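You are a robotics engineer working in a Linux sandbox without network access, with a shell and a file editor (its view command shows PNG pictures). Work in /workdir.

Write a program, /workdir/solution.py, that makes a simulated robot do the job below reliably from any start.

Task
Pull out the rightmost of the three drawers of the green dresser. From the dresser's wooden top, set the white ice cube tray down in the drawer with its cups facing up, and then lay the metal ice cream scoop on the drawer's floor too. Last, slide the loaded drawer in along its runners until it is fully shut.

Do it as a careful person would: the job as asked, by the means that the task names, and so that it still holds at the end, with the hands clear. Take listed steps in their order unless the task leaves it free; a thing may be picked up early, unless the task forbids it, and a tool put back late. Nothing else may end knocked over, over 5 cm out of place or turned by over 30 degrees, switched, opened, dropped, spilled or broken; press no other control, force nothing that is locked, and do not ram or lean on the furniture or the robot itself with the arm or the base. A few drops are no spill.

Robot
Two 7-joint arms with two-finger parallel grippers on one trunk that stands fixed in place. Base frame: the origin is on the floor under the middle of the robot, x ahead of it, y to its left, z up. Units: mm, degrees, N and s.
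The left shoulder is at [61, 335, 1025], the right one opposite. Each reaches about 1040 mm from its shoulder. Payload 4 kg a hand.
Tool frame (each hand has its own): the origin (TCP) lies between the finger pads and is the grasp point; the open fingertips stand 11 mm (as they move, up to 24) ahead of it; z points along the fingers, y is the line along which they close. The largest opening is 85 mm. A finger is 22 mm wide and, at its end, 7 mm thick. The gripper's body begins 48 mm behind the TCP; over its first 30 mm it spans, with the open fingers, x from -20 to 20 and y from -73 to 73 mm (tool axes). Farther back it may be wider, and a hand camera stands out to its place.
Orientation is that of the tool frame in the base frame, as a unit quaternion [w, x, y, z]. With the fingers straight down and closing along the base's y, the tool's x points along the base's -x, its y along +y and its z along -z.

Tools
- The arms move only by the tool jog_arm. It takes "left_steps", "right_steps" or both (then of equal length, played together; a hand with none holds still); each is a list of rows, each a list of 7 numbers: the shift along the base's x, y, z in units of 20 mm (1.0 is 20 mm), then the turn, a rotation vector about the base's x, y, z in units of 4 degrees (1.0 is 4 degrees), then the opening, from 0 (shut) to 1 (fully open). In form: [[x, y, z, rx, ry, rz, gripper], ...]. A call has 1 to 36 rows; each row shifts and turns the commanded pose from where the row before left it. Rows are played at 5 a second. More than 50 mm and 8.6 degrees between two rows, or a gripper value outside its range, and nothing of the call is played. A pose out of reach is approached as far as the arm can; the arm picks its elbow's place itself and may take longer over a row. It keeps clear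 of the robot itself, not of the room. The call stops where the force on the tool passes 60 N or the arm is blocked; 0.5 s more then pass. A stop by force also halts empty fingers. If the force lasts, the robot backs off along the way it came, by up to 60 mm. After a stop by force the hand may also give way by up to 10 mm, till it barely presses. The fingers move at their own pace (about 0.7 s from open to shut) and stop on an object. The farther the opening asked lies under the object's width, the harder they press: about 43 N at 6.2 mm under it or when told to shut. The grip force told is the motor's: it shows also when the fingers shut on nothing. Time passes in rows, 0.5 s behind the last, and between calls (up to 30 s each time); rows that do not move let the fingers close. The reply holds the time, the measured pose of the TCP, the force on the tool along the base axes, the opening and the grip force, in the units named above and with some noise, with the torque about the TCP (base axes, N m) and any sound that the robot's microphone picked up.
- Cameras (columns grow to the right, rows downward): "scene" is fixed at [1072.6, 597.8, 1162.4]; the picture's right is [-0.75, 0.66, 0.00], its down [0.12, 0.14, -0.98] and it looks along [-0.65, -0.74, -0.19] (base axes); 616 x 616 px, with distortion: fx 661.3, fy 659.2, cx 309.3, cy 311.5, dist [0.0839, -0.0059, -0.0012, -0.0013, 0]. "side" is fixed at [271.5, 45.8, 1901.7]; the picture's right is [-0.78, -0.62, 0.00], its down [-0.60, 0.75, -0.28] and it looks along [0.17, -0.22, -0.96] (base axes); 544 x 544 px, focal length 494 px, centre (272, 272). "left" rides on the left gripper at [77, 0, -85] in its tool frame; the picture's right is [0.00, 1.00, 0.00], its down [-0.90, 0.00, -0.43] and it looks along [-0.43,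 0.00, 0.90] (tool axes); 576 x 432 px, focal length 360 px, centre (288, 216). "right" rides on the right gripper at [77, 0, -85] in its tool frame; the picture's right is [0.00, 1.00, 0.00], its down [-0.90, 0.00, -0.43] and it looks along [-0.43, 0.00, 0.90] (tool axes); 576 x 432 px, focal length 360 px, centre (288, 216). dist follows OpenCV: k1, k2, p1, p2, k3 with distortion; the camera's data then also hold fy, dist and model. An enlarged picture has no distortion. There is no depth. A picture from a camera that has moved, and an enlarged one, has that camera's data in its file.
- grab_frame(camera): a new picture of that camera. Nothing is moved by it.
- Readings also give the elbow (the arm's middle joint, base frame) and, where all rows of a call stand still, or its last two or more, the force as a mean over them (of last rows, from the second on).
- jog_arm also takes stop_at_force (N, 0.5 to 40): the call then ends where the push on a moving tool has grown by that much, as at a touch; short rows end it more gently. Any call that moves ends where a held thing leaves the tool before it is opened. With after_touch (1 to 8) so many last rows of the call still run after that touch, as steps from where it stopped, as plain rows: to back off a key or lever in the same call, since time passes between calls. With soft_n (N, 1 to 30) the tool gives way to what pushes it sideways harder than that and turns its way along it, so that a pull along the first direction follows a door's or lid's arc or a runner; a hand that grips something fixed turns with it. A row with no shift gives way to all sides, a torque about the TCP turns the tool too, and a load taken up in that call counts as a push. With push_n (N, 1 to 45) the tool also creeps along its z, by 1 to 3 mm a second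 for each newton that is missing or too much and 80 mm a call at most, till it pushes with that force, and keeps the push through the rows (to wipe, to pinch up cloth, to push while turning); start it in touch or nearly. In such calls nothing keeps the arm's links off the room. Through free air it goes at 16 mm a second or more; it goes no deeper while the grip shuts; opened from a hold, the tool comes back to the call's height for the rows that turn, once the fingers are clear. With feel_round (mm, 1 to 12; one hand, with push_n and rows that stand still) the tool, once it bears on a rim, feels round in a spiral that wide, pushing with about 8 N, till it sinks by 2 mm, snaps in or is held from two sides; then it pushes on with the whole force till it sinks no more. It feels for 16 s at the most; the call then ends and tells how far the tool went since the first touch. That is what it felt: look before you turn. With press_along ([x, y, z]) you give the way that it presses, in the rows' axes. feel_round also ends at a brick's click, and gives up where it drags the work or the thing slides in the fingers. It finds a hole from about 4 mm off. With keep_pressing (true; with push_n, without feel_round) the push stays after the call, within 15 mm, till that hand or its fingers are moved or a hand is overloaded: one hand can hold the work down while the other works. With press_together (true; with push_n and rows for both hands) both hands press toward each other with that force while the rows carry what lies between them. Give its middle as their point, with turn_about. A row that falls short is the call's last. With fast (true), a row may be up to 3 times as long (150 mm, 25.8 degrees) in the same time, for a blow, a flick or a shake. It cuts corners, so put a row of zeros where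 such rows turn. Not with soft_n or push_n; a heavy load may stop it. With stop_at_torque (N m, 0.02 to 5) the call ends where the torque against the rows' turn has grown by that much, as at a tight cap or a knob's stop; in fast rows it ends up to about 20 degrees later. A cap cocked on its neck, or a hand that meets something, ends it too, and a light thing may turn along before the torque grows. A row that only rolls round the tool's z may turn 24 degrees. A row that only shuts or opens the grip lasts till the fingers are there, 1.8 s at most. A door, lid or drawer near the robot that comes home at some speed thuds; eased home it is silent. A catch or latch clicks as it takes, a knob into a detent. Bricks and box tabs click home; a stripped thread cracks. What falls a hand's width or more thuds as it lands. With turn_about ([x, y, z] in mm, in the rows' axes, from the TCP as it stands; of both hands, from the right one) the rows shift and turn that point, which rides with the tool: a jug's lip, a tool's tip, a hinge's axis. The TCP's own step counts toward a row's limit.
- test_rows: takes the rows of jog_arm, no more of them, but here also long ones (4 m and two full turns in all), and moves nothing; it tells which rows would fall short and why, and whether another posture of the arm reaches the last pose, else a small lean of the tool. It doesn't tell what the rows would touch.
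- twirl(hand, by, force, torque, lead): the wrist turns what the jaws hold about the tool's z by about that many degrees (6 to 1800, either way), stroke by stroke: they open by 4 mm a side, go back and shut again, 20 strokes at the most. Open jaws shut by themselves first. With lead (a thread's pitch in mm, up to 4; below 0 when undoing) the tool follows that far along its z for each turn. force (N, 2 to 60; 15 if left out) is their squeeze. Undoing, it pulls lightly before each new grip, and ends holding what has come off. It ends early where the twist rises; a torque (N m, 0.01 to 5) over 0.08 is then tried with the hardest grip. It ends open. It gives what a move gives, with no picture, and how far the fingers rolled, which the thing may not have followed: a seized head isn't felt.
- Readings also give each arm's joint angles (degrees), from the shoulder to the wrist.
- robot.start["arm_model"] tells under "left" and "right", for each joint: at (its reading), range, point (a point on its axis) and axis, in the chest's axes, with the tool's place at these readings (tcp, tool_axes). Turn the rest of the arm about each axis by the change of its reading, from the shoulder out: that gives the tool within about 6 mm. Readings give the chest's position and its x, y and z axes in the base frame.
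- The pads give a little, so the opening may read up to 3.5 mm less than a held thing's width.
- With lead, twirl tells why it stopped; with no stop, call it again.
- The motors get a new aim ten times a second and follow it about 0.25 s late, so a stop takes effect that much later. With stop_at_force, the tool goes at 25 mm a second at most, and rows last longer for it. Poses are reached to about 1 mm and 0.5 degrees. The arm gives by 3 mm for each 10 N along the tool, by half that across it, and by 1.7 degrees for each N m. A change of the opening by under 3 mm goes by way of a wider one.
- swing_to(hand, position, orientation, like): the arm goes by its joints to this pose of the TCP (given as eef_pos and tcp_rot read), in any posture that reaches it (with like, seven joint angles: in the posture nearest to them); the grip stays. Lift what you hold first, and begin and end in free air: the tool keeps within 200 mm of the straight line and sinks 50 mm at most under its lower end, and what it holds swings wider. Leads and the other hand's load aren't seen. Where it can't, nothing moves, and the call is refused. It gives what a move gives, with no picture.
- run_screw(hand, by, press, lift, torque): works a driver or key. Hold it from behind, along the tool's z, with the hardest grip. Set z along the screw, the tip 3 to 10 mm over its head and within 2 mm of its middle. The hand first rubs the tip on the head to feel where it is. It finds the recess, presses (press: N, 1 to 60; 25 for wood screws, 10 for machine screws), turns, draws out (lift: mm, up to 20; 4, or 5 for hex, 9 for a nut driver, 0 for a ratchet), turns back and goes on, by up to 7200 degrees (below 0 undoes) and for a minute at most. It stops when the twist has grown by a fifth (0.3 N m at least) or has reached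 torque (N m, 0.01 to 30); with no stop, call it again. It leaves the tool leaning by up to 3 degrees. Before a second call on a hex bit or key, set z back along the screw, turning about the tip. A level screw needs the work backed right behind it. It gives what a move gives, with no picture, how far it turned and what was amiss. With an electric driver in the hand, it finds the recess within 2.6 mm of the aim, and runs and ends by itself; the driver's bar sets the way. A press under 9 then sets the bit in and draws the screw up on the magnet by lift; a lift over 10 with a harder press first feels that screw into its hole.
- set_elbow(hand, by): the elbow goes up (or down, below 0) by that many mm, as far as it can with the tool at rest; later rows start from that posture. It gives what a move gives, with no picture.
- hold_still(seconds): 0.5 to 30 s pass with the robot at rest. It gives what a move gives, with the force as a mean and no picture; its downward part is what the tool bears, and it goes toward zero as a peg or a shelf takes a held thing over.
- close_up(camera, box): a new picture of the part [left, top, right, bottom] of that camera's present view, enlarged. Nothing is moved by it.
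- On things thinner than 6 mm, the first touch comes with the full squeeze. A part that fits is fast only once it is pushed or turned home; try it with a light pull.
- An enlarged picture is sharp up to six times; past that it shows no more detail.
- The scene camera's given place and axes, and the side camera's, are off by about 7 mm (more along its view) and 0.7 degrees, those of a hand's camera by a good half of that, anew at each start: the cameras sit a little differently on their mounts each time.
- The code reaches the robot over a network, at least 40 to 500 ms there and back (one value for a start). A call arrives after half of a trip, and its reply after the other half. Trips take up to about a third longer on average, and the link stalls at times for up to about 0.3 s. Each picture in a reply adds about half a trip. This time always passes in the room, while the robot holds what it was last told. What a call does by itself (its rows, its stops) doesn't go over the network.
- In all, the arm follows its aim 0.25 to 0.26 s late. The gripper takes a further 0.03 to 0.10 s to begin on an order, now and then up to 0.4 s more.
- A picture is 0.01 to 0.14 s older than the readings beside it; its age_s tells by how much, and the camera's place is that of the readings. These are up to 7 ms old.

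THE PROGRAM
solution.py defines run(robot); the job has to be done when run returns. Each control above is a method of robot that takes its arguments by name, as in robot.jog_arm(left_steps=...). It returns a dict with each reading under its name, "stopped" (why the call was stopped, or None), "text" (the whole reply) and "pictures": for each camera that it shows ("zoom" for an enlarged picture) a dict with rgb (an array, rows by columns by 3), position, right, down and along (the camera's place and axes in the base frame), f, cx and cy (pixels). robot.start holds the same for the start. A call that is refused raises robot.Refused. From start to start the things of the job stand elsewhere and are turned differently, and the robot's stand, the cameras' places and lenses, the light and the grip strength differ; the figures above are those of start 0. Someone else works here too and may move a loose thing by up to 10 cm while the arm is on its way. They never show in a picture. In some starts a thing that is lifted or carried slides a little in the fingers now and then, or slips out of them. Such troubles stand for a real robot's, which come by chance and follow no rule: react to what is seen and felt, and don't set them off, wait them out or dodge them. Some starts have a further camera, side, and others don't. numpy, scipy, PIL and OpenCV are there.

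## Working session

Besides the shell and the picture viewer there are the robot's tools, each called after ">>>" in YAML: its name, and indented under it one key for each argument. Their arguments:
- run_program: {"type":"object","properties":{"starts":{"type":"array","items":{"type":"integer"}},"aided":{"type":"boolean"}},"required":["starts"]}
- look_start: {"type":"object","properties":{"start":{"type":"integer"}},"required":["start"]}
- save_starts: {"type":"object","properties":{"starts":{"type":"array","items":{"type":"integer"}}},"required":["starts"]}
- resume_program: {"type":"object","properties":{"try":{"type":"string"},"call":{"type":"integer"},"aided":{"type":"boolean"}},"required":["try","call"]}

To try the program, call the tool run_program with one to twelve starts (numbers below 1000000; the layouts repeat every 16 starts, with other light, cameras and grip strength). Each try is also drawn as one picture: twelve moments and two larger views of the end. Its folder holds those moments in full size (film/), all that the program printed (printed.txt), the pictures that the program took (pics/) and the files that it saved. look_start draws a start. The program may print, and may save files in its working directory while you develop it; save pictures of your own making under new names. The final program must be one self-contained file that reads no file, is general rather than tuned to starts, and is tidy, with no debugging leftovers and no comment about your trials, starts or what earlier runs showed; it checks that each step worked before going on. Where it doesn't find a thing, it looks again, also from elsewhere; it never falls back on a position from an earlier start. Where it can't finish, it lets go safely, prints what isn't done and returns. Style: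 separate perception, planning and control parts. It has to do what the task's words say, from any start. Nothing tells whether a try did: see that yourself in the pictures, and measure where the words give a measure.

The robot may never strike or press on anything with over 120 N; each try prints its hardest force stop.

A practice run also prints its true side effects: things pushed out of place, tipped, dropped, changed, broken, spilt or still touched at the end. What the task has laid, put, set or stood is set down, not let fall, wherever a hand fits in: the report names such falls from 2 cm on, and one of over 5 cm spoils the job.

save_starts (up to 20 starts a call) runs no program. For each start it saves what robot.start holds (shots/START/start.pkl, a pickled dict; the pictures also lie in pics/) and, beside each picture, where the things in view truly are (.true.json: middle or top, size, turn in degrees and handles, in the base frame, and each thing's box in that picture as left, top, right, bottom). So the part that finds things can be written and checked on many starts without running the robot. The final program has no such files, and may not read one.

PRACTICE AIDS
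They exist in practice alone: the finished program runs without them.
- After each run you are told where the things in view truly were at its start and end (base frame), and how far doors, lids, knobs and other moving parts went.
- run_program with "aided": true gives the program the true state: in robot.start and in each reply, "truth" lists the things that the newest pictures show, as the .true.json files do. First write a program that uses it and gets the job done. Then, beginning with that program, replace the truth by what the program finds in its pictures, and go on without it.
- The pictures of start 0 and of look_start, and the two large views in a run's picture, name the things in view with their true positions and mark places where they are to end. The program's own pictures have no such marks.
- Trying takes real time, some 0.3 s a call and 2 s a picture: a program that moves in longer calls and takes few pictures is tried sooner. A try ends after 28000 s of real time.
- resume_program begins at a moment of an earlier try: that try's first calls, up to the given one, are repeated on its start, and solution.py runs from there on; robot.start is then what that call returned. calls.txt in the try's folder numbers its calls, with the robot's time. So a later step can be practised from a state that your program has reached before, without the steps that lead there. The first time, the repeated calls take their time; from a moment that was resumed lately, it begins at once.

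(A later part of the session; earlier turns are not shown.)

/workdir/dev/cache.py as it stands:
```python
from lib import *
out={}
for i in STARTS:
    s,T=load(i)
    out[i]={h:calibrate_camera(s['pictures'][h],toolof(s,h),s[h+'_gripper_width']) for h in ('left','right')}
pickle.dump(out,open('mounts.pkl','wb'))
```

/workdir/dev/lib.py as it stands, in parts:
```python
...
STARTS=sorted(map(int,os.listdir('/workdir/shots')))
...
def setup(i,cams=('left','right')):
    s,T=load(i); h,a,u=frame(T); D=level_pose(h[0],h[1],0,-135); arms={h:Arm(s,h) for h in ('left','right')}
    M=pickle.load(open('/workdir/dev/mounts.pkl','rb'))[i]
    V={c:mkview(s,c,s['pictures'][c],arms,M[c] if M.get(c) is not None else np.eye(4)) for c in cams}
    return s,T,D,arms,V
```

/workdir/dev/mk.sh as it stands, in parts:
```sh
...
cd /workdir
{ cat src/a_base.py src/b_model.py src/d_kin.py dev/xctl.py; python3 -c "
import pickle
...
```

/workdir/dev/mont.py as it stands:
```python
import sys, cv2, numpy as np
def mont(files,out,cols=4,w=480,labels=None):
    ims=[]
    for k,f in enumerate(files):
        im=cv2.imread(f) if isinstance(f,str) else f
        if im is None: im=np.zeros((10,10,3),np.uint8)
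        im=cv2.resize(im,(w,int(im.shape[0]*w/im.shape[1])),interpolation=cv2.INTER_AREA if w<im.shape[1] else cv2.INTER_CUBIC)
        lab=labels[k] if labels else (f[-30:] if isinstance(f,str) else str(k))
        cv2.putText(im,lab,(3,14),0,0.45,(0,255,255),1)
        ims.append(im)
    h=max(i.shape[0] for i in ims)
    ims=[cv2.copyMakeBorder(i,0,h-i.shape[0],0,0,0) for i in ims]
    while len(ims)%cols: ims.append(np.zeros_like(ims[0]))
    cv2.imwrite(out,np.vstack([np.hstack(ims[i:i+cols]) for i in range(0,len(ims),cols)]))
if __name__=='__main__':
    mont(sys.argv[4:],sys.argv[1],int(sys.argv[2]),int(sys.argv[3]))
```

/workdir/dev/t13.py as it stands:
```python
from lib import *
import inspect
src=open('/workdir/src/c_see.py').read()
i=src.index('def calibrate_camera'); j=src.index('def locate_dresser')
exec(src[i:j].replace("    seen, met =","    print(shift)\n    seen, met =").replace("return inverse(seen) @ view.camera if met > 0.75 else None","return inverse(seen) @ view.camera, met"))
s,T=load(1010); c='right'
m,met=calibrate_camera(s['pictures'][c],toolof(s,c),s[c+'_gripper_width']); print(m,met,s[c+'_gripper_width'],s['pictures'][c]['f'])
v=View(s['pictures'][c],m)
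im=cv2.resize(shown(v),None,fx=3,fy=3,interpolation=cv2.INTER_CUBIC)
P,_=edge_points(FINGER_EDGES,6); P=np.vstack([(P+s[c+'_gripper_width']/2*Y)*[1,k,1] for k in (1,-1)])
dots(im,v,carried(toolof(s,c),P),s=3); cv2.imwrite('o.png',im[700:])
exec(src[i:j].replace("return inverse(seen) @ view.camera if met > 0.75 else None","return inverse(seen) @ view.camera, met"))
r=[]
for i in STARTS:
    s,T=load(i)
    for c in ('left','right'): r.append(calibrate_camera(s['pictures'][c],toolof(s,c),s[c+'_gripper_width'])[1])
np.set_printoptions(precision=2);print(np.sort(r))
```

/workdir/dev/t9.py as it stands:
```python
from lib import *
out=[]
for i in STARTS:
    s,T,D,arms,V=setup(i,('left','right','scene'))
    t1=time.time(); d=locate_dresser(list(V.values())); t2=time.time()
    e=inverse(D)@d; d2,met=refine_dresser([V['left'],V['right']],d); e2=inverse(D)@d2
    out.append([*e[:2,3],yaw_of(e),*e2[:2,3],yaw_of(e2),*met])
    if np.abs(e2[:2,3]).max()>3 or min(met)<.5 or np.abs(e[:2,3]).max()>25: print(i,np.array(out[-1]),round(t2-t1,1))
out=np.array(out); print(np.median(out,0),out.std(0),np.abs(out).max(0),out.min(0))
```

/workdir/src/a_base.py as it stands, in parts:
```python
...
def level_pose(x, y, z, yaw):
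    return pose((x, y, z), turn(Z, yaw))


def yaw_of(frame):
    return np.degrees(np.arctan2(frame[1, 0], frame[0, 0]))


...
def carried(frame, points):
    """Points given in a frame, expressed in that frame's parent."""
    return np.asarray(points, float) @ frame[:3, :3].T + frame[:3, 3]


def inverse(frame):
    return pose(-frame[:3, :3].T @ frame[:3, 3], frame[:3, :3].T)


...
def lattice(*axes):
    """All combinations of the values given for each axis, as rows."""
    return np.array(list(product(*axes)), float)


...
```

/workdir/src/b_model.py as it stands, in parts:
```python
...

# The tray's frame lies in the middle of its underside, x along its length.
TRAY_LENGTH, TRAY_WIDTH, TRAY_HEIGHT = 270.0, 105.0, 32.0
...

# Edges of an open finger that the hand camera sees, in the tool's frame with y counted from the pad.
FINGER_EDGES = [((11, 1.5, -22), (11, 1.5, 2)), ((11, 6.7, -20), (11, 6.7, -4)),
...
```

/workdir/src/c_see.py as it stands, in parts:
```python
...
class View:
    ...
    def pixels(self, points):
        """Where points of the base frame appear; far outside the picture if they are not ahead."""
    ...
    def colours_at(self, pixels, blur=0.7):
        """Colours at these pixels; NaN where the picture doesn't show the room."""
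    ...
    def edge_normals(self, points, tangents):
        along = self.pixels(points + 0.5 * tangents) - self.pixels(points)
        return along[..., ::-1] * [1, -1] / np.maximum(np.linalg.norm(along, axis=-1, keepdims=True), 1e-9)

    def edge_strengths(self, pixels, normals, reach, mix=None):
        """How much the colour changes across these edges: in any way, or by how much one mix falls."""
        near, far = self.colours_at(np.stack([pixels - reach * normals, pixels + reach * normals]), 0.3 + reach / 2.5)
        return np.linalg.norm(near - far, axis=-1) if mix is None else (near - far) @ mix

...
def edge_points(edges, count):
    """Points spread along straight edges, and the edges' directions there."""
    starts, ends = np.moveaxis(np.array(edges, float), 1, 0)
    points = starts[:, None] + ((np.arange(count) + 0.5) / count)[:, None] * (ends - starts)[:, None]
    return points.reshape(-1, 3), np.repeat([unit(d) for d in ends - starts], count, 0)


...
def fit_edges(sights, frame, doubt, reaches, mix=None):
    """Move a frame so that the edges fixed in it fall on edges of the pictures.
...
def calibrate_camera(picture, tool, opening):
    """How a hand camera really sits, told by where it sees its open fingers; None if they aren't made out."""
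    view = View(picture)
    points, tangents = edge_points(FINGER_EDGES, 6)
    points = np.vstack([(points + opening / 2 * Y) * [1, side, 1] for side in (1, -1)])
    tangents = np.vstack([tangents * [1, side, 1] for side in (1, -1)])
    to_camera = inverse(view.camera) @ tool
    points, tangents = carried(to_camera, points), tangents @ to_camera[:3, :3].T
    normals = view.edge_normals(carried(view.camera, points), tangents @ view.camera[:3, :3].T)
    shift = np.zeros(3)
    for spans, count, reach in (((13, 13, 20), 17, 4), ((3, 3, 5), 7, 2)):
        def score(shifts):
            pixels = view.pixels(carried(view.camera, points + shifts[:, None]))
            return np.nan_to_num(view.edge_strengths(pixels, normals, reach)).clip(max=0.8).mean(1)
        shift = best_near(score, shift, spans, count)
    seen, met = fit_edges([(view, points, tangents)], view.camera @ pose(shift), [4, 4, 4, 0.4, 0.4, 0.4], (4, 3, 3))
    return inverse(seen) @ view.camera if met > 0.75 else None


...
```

View /workdir/dev/o.png

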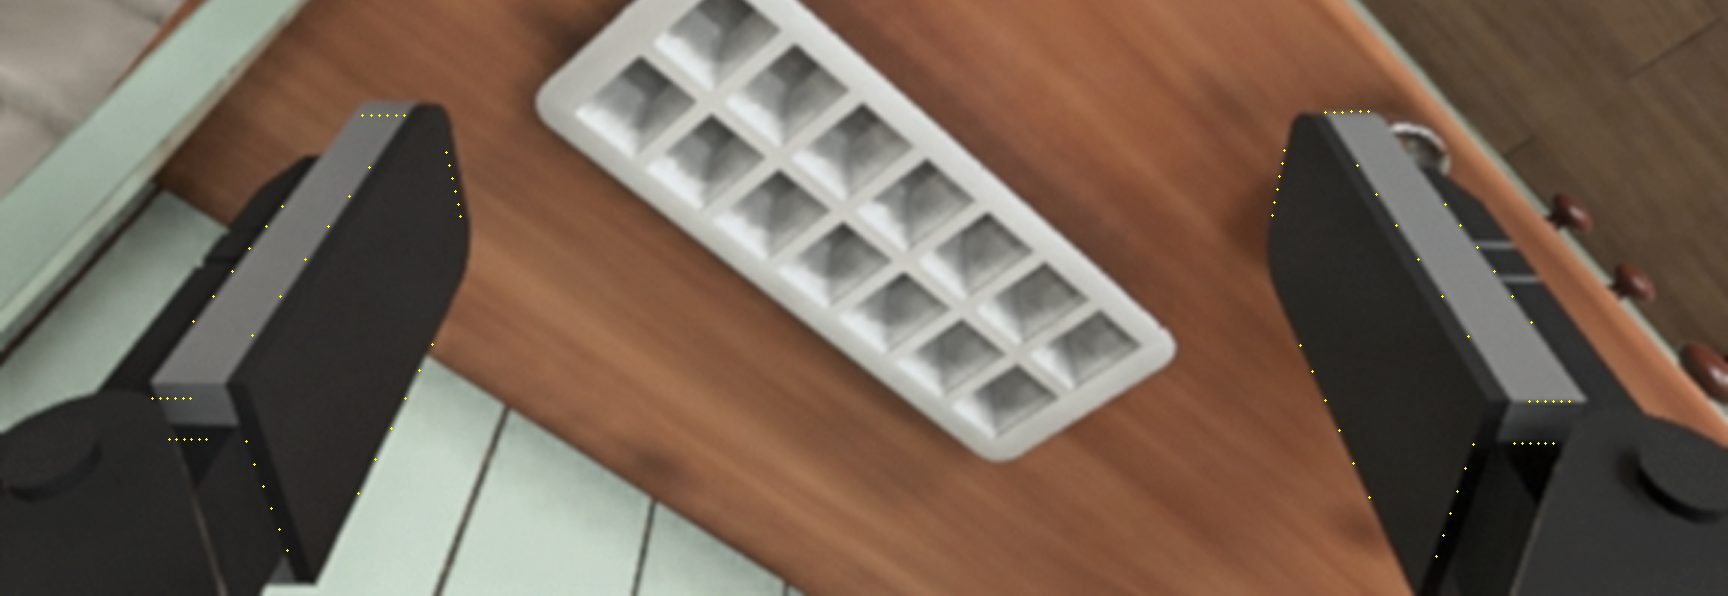

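```bash
cd /workdir && sed -i 's/\[4, 4, 4, 0.4, 0.4, 0.4\], (4, 3, 3))/[4, 4, 4, 0.4, 0.4, 0.4], (8, 6, 4, 3))/' src/c_see.py && cd dev && python3 t13.py && sed -i 's/if met > 0.75 else None/if met > 0.85 else None/' ../src/c_see.py && python3 cache.py && python3 t9.py; cat ../runs/002_start0/printed.txt | head -70
```

```text
[ 0.6 -3.2 -6.7]
[[ 1.   0.  -0.  -1.2]
 [-0.   1.   0.   2.3]
 [ 0.  -0.   1.   6.4]
 [ 0.   0.   0.   1. ]] 0.9791666666666666 85.3 359.6
[0.92 0.92 0.94 0.94 0.94 0.95 0.95 0.95 0.95 0.95 0.96 0.96 0.96 0.96 0.96 0.96 0.96 0.96 0.96 0.96 0.96 0.96 0.97 0.97 0.97 0.97 0.97 0.97 0.97 0.97 0.97 0.97 0.97 0.97 0.97 0.97 0.97 0.97 0.97
 0.97 0.97 0.97 0.97 0.97 0.97 0.97 0.97 0.97 0.97 0.98 0.98 0.98 0.98 0.98 0.98 0.98 0.98 0.98 0.98 0.98 0.98 0.98 0.98 0.98 0.98 0.98 0.98 0.98 0.98 0.98 0.98 0.98 0.98 0.98 0.98 0.98 0.98 0.98
 0.98 0.98 0.98 0.98 0.98 0.98 0.98 0.98 0.98 0.98 0.98 0.98 0.98 0.98 0.98 0.99 0.99 0.99 0.99 0.99 0.99 0.99 0.99 0.99 0.99 0.99 0.99 0.99 0.99 0.99 0.99 0.99 0.99 1.  ]
[ 2.8 -1.4  2.5  0.3  0.1  0.1  1.   1. ] [7.5 6.5 2.4 0.7 0.6 0.2 0.1 0. ] [14.1 21.2  7.5  1.6  2.5  0.6  1.   1. ] [-14.1  -9.9  -3.7  -1.2  -0.9  -0.2   0.7   0.8]
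go t 3.4 pos [378.4, 420.4, 1200.2] F [0.2, 0.1, -1.3] M [0.01, 0.01, 0.01] w 85.1 gf 0.1 q [-77.5, 17.7, -86.9, 73.5, 18.1, 104.6, 175.5] elb [73.2, 450.2, 1428.6] stop None []
time_s: 3.4
left_eef_pos: [378.4, 420.4, 1200.2]
left_tcp_rot: [0.002, 0.0, 1.0, -0.002]
left_wrist_force: [0.2, 0.1, -1.3]
left_moment: [0.01, 0.01, 0.01]
left_gripper_width: 85.1
left_grasp_force: 0.1
left_joint angles: [-77.5, 17.7, -86.9, 73.5, 18.1, 104.6, 175.5]
left_elbow: [73.2, 450.2, 1428.6]
right_eef_pos: [319.5, -331.0, 1193.1]
right_tcp_rot: [0.0, 0.0, 1.0, 0.001]
right_wrist_force: [0.3, -0.1, -0.3]
right_moment: [0.06, 0.0, 0.04]
right_gripper_width: 85.5
right_grasp_force: 0.1
right_joint angles: [-92.7, -20.4, -57.6, 84.4, -17.9, 106.2, -148.3]
right_elbow: [57.0, -178.5, 1415.3]
left joints allow a turn about the tool's z of: [20.0, -360.0]
chest position: [0.0, -0.2, 1024.8]
chest axes: [[1.0, 0.0001, 0.0], [-0.0001, 1.0, 0.0001], [0.0, -0.0001, 1.0]]
{'stopped': None, 'text': 'right hand would fall short: row 7, 8, 9 (row 7: joint 6, 7 at its end (1 is at the shoulder); short by 3.0 mm and 1.0 degrees; another posture of the arm reaches the last pose)', 'right hand would fall short': 'row 7, 8, 9 (row 7: joint 6, 7 at its end (1 is at the shoulder); short by 3.0 mm and 1.0 degrees; another posture of the arm reaches the last pose)', 'truth': [{'name': 'right dresser drawer', 'centre': [653.0, -285.0, 736.0], 'handles': [[547.0, -179.0, 760.0]], 'moves': 'slides', 'axis': [-0.71, 0.71, 0.0], 'now': 0.0, 'shut_open': [0.0, 280.0]}, {'name': 'ice cube tray', 'centre': [565.0, -425.0, 936.0], 'size': [270.0, 105.0, 32.0], 'yaw': 133.0, 'tilt': 0, 'foot_top_z': [920.0, 952.0]}, {'name': 'ice cream scoop', 'centre': [721.0, -211.0, 933.0], 'size': [190.0, 48.0, 26.0], 'yaw': 75.0, 'tilt':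 0, 'foot_top_z': [920.0, 946.0], 'handles': [[709.0, -252.0, 933.0]]}, {'name': 'honey jar', 'centre': [704.0, -491.0, 1307.0], 'size': [70.0, 70.0, 96.0], 'yaw': -135.0, 'tilt': 0, 'foot_top_z': [1259.0, 1355.0]}, {'name': 'lid', 'centre': [704.0, -491.0, 1351.0], 'size': [60.0, 59.0, 14.0], 'yaw': -135.0, 'tilt': 0, 'foot_top_z': [1344.0, 1358.0]}], 'pictures': {}}
go t 6.4 pos [413.4, -133.3, 1089.9] F [0.6, 0.3, -0.3] M [0.02, 0.01, -0.01] w 85.5 gf 0.1 q [-104.4, -78.0, -31.5, 93.3, -62.8, 117.4, -175.2] elb [155.3, 71.0, 1109.3] stop None []
   ERR 72.77490116774887 time_s: 6.4
left_eef_pos: [378.4, 420.2, 1199.9]
left_tcp_rot: [0.0, 0.0, 1.0, 0.0]
left_wrist_force: [0.8, 0.1, 0.1]
left_moment: [-0.02, 0.0, 0.01]
left_gripper_width: 85.1
left_grasp_force: 0.0
left_joint angles: [-76.9, 17.7, -86.5, 73.4, 18.3, 104.7, 175.3]
left_elbow: [75.9, 452.2, 1426.7]
rig
go t 7.5 pos [418.3, -133.7, 1075.6] F [-0.3, -1.0, -0.2] M [0.02, 0.01, -0.02] w 85.5 gf 0.1 q [-105.2, -80.3, -31.2, 95.1, -64.5, 117.4, -175.3] elb [164.5, 72.3, 1093.2] stop None []
   ERR 208.78047612687945 time_s: 7.5
left_eef_pos: [378.4, 420.1, 1199.9]
left_tcp_rot: [0.0, 0.0, 1.0, 0.0]
left_wrist_force: [0.1, 0.3, -0.2]
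left_moment: [0.01, -0.01, -0.01]
left_gripper_width: 85.1
left_grasp_force: 0.0
left_joint angles: [-76.9, 17.7, -86.5, 73.4, 18.2, 104.7, 175.3]
left_elbow: [75.9, 452.2, 1426.7]

taken dict_keys(['stopped', 'text', 'taken', 'truth', 'pictures'])
go t 9.4 pos [431.1, -137.2, 1041.0] F [0.8, 0.2, 0.8] M [-0.03, -0.04, 0.01] w 85.5 gf 0.1 q [-107.2, -85.7, -31.1, 98.9, -68.3, 117.4, -175.3] elb [177.3, 72.3, 1055.7] stop None []
   ERR 249.88807727592405 time_s: 9.4
left_eef_pos: [378.5, 420.1, 1199.9]
left_tcp_rot: [0.0, 0.0, 1.0, 0.0]
left_wrist_force: [-0.2, -0.8, -0.5]
left_moment: [0.03, 0.0, -0.03]
left_gripper_width: 85.1
left_grasp_force: 0.0
left_joint angles: [-76.9, 17.7, -86.5, 73.4, 18.2, 104.7, 175.3]
left_elbow: [75.9, 452.2, 1426.7]

go t 12.8 pos [440.9, -142.1, 1014.2] F [0.5, 0.8, -0.7] M [-0.02, -0.03, 0.02] w 85.5 gf 0.1 q [-108.8, -89.7, -31.0, 101.8, -71.6, 117.5, -175.4] elb [191.7, 68.6, 1022.1] stop None []
   ERR 268.51547752240305 time_s: 12.8
left_eef_pos: [378.4, 420.1, 1199.9]
left_tcp_rot: [0.0, 0.0, 1.0, 0.0]
left_wrist_force: [0.7, 0.5, 0.5]
left_moment: [0.02, 0.01, -0.01]
left_gripper_width: 85.1
left_grasp_force: 0.0
left_joint angles: [-76.9, 17.7, -86.5, 73.4, 18.2, 104.7, 175.3]
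left_elbow: [75.9, 452.2, 1426.7]
r
grip t 15.3 pos [440.8, -142.0, 1014.4] F [-0.3, 0.0, 0.2] M [0.02, -0.02, -0.01] w 0.0 gf 34.3 q [-108.8, -89.7, -31.0, 101.8, -71.6, 117.5, -175.4] elb [191.7, 68.6, 1022.1] stop None []
pull t 17.8 pos [436.2, -138.9, 1014.3] F [0.2, 0.2, -0.5] M [0.01, 0.02, 0.01] w 0.0 gf 34.3 q [-108.2, -89.8, -30.7, 102.0, -71.1, 117.7, -175.5] elb [183.2, 68.3, 1023.1] stop None []
   ERR 32.572705009710674 time_s: 17.8
```

```bash
cd /workdir/dev && cat > t14.py <<'EOF'
from lib import *
def rectv(v,F,rx,ry,z,s):
    xs=np.arange(-rx,rx,s)+s/2; ys=np.arange(-ry,ry,s)+s/2
    P=lattice(ys,xs,[z])[:,[1,0,2]].reshape(len(ys),len(xs),3)
    c=v.colours_at(v.pixels(carried(F,P)),0.3)
    return np.nan_to_num(np.exp(c)-10).clip(0,255).astype('u1')[...,::-1].copy()
if __name__=='__main__':
  ims=[]
  for i in (2,4,7,10,18,20,23,26,29,1010,1012,1018):
    s,T,D,arms,V=setup(i); t=T['ice cube tray']; F=level_pose(*t['centre'][:2],920,t['yaw']); v=V['right']
    im=rectv(v,F,150,70,32,.5)
    def pt(x,y): return (int((x+150)*2),int((y+70)*2))
    for x,y in product((-135,135),(-52.5,52.5)): cv2.drawMarker(im,pt(x,y),(255,255,0),cv2.MARKER_CROSS,14)
    for a,b in product(range(-3,4),(-.5,.5)):
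        for sx,sy in product((-1,1),(-1,1)): cv2.circle(im,pt(a*34.5+sx*14,b*43+sy*18.25),1,(0,0,255),-1)
    C=carried(inverse(F),v.camera[:3,3]); cv2.putText(im,str(C.round()),(30,14),0,.45,(0,255,255))
    ims.append(im)
  mont(ims,'o.png',3,600)
EOF
python3 t14.py
```

```text
(no output)
```

View /workdir/dev/o.png

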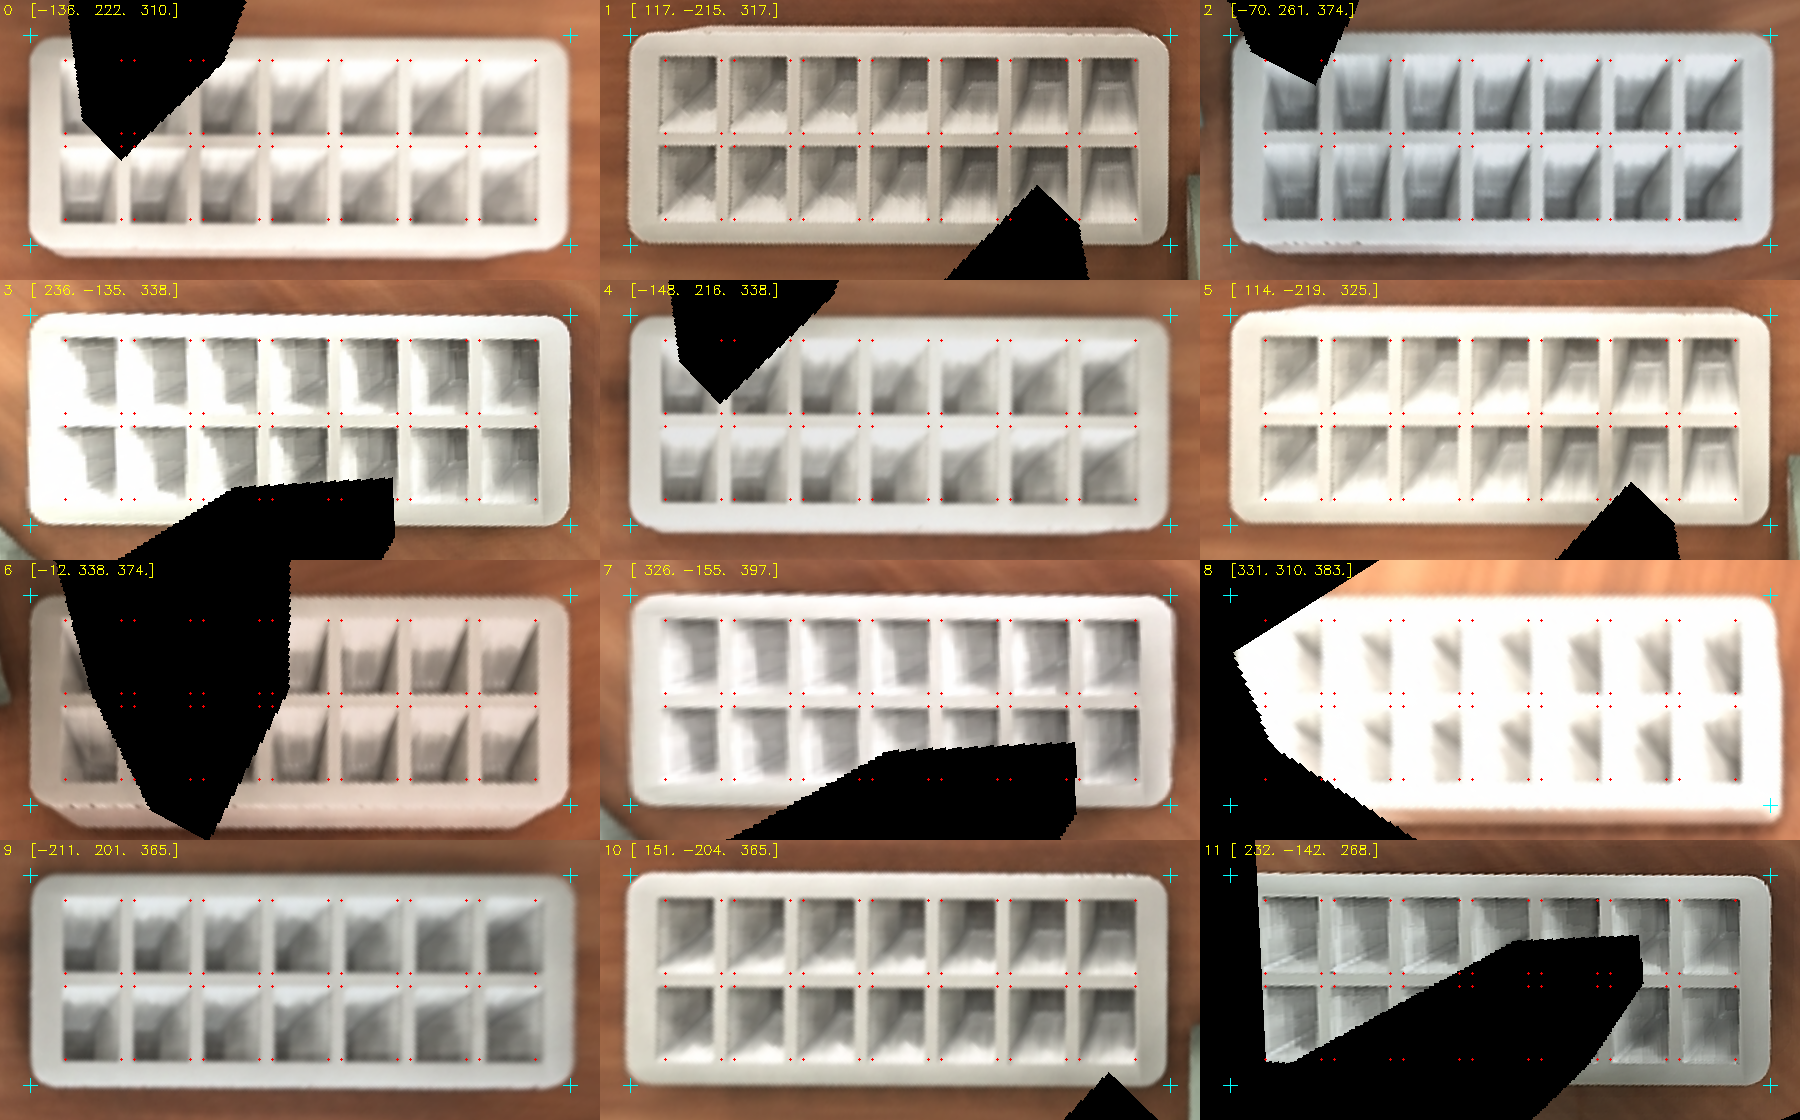

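```bash
cd /workdir/dev && cat > t15.py <<'EOF'
from lib import *
from t14 import rectv
ims=[]
for i in STARTS:
    s,T,D,arms,V=setup(i); t=T['ice cream scoop']; F=level_pose(*t['centre'][:2],920,t['yaw'])
    for v in V.values():
        im=rectv(v,F,110,40,14,.5)
        if (im.sum(2)==0).mean()>.22: continue
        w=np.log(im[...,2]+10.)-np.log(im[...,0]+10.); bg=np.median(w[im.sum(2)>0]); p=np.clip((bg-w)/.8,0,1)
        im2=cv2.cvtColor((p*255).astype('u1'),cv2.COLOR_GRAY2BGR)
        for x,z,r in [*SCOOP_HANDLE,SCOOP_BOWL]:
            C=carried(inverse(F),v.camera[:3,3]); q=np.array([x,0,z]); q=q+(C-q)*(14-z)/(C[2]-z)
            cv2.circle(im2,(int((q[0]+110)*2),int((q[1]+40)*2)),int(r*2),(0,0,255),1)
        cv2.putText(im,str(i)+str(C.round())+' %.2f'%bg,(30,14),0,.45,(0,255,255))
        ims.append(np.vstack([im,im2]))
print(len(ims)); mont(ims[:12],'o.png',4,440)
EOF
python3 t15.py; python3 mont.py o2.png 3 576 ../runs/003_start0/pics/0{06,09,11,27}_left.png ../runs/003_start0/pics/03{3,7}_right.png ../runs/007_start0/pics/0{84,86,90}_right.png
```

```text
12
```

View /workdir/dev/o.png

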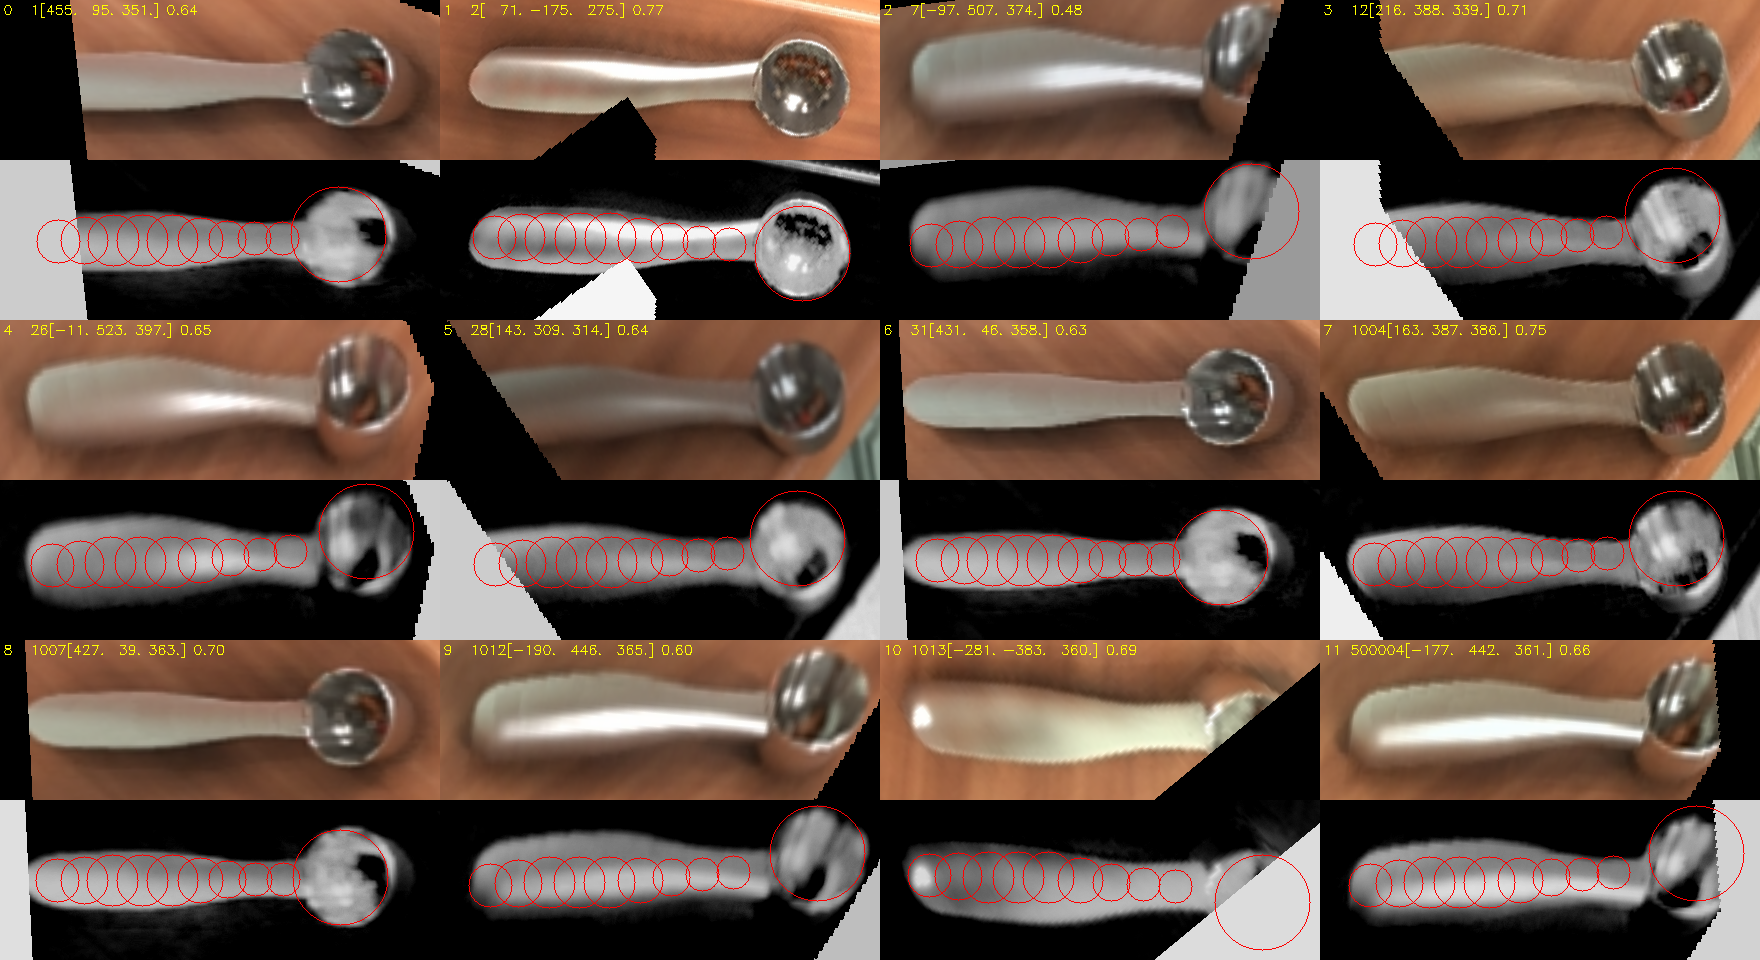

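View /workdir/dev/o2.png

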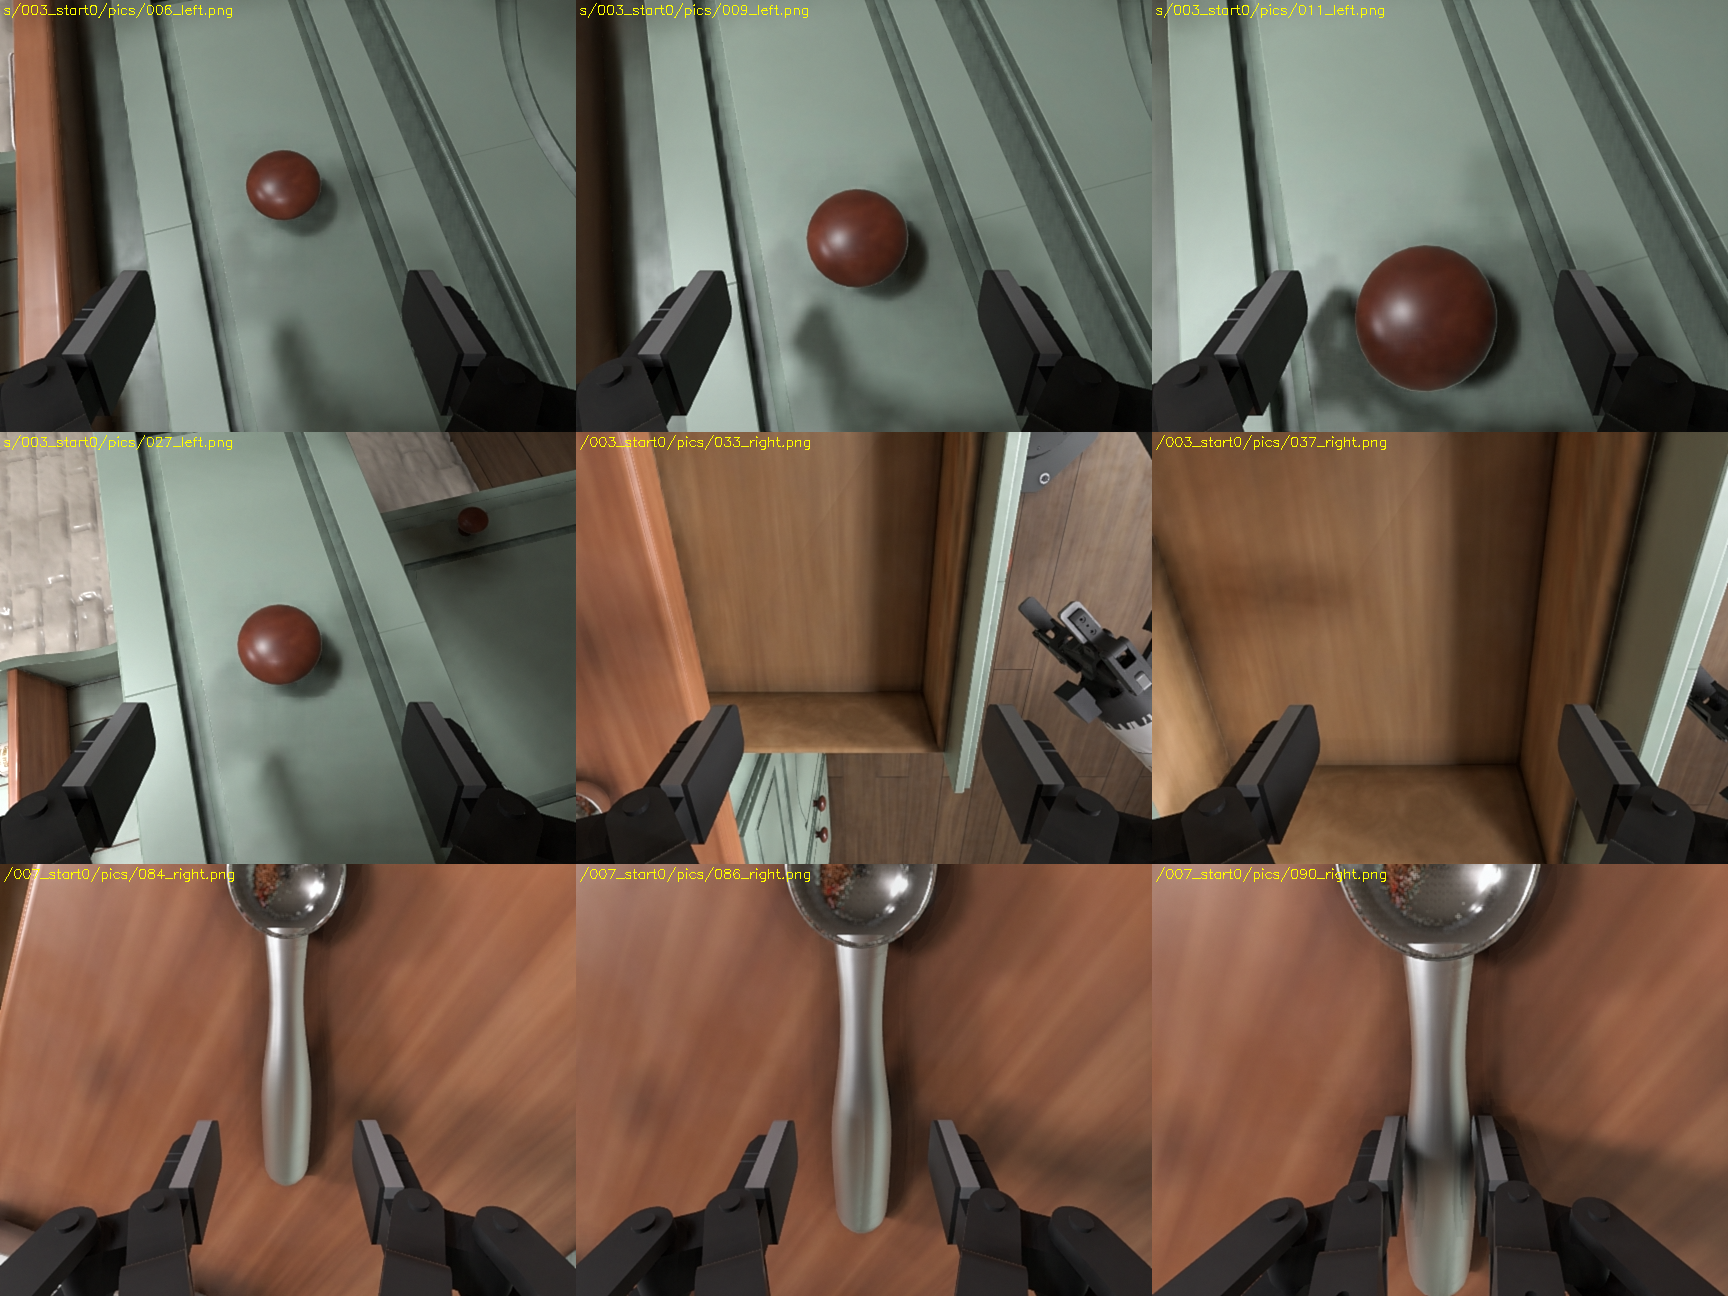

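```bash
cd /workdir && python3 - <<'EOF'
p='src/b_model.py'; s=open(p).read()
i=s.index("# The tray's frame lies"); j=s.index("# Edges of an open finger")
s=s[:i]+'''# The tray's frame lies in the middle of its underside, x along its length. Sizes are length and width.
TRAY_RIM, TRAY_FOOT, TRAY_HEIGHT = np.array([270.0, 105.0]), np.array([244.0, 80.0]), 32.0
CUP_PITCH, CUP_SIZE = np.array([35.1, 44.0]), np.array([28.7, 37.5])

# The scoop's frame lies under its middle, x towards the bowl. Its shape is a chain of balls (x, y, z, radius).
SCOOP_BALLS = np.array([(-84, 0, 13, 11), (-69, 0, 13, 12), (-54, 0, 13, 12.5), (-39, 0, 13, 13), (-24, 0, 13, 12.5),
                        (-9, 0, 13, 11), (6, 0, 13, 9.5), (21, 0, 13, 9), (36, 0, 13, 9), (71, 0, 23, 23.5)], float)

'''+s[j:]
open(p,'w').write(s)
EOF
cat >> src/c_see.py <<'EOF'


def tray_edges(eye):
    """The cups' edges and the tray's outline as seen from eye (tray's frame)."""
    corners = np.array([(-1, -1), (1, -1), (1, 1), (-1, 1), (-1, -1)]) / 2
    edges = []
    for a, b in zip(corners, corners[1:]):
        for cup in lattice(range(-3, 4), (-0.5, 0.5)) * CUP_PITCH:
            edges.append([(*(cup + corner * CUP_SIZE), TRAY_HEIGHT) for corner in (a, b)])
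        rim = np.array([(*(corner * TRAY_RIM), TRAY_HEIGHT) for corner in (a, b)])
        foot = np.array([(*(corner * TRAY_FOOT), 0) for corner in (a, b)])
        wall_in_view = np.cross(foot[1] - foot[0], rim[0] - foot[0]) @ (eye - foot[0]) > 0
        stops = np.linspace(*(foot if wall_in_view else rim), 21)[2:-2:2]
        edges.extend(zip(stops, stops[1:]))
    return edge_points(edges, 3)
EOF
cd dev && cat > t16.py <<'EOF'
from lib import *
import collections
np.set_printoptions(precision=2)
R=collections.defaultdict(list); E=[]
def process(v,F,tag):
    eye=carried(inverse(F),v.camera[:3,3]); P,Tg=tray_edges(eye)
    f,met=fit_edges([(v,P,Tg)],F,np.array([4,4,0,0,0,2.]),(3,3,2.5))
    px=v.pixels(carried(f,P)); n=v.edge_normals(carried(f,P),Tg@f[:3,:3].T); st=np.linspace(-3,3,61)
    S=v.edge_strengths(px+st[:,None,None]*n,n,1.2); ok=np.isfinite(S).all(0)
    if ok.mean()<.45: return
    out=np.cross(Tg,Z); scale=((v.pixels(carried(f,P+out))-px)*n).sum(1)
    off=st[np.nan_to_num(S).argmax(0)]/scale; mx=np.nan_to_num(S).max(0)
    for k in np.where(ok)[0]:
        near=(out[k]@(eye-P[k]))>0
        cls='foot' if P[k,2]<1 else 'rim' if abs(P[k,0])>130 or abs(P[k,1])>50 else 'cup'
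        ax=int(abs(out[k,1])>.5)
        R[cls,ax,near,round(abs(P[k,ax]))].append((off[k],mx[k]))
    e=inverse(F)@f; E.append([*e[:2,3],yaw_of(e),met])
for i in STARTS:
    s,T,D,arms,V=setup(i); t=T['ice cube tray']; F=level_pose(*t['centre'][:2],920,t['yaw']); process(V['right'],F,i)
for k in sorted(R):
    a=np.array(R[k]); g=a[:,1]>.12
    print(k,len(a),'strength',np.median(a[:,1]).round(2),'off',np.median(a[g,0]).round(2) if g.any() else None,'mad',np.median(np.abs(a[g,0]-np.median(a[g,0]))).round(2) if g.any() else None)
E=np.array(E); print(len(E),E.mean(0),E.std(0),np.abs(E).max(0),E.min(0))
EOF
python3 t16.py
```

```text
('cup', 0, np.False_, 14) 260 strength 0.37 off 0.55 mad 3.54
('cup', 0, np.False_, 21) 265 strength 0.35 off 0.43 mad 3.65
('cup', 0, np.False_, 49) 239 strength 0.37 off 3.83 mad 1.97
('cup', 0, np.False_, 56) 254 strength 0.36 off 0.12 mad 3.39
('cup', 0, np.False_, 85) 205 strength 0.38 off 0.9 mad 3.32
('cup', 0, np.False_, 91) 212 strength 0.34 off 0.12 mad 2.44
('cup', 0, np.False_, 120) 182 strength 0.27 off -0.25 mad 0.8
('cup', 0, np.True_, 14) 263 strength 0.58 off 0.0 mad 0.27
('cup', 0, np.True_, 21) 256 strength 0.59 off -0.13 mad 0.26
('cup', 0, np.True_, 49) 257 strength 0.63 off 0.0 mad 0.28
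('cup', 0, np.True_, 56) 234 strength 0.56 off -0.16 mad 0.31
('cup', 0, np.True_, 85) 219 strength 0.75 off 0.0 mad 0.3
('cup', 0, np.True_, 91) 191 strength 0.59 off -0.17 mad 0.37
('cup', 0, np.True_, 120) 191 strength 0.81 off 0.0 mad 0.36
('cup', 1, np.False_, 3) 849 strength 0.35 off 0.24 mad 3.63
('cup', 1, np.False_, 41) 672 strength 0.25 off 0.53 mad 0.52
('cup', 1, np.True_, 3) 834 strength 0.65 off 0.0 mad 0.26
('cup', 1, np.True_, 41) 871 strength 0.71 off 0.47 mad 0.31
('foot', 0, np.True_, 122) 467 strength 1.29 off -0.26 mad 0.3
('foot', 1, np.True_, 40) 721 strength 1.33 off -0.99 mad 0.55
('rim', 0, np.False_, 135) 686 strength 1.05 off 0.0 mad 0.31
('rim', 0, np.True_, 135) 301 strength 1.36 off 0.39 mad 0.3
('rim', 1, np.False_, 52) 725 strength 1.12 off -0.2 mad 0.33
('rim', 1, np.True_, 52) 328 strength 1.5 off 0.31 mad 0.22
47 [-0.32  0.22  0.1   0.88] [1.03 0.98 0.26 0.1 ] [3.21 3.59 0.64 1.  ] [-3.21 -1.57 -0.61  0.56]
```

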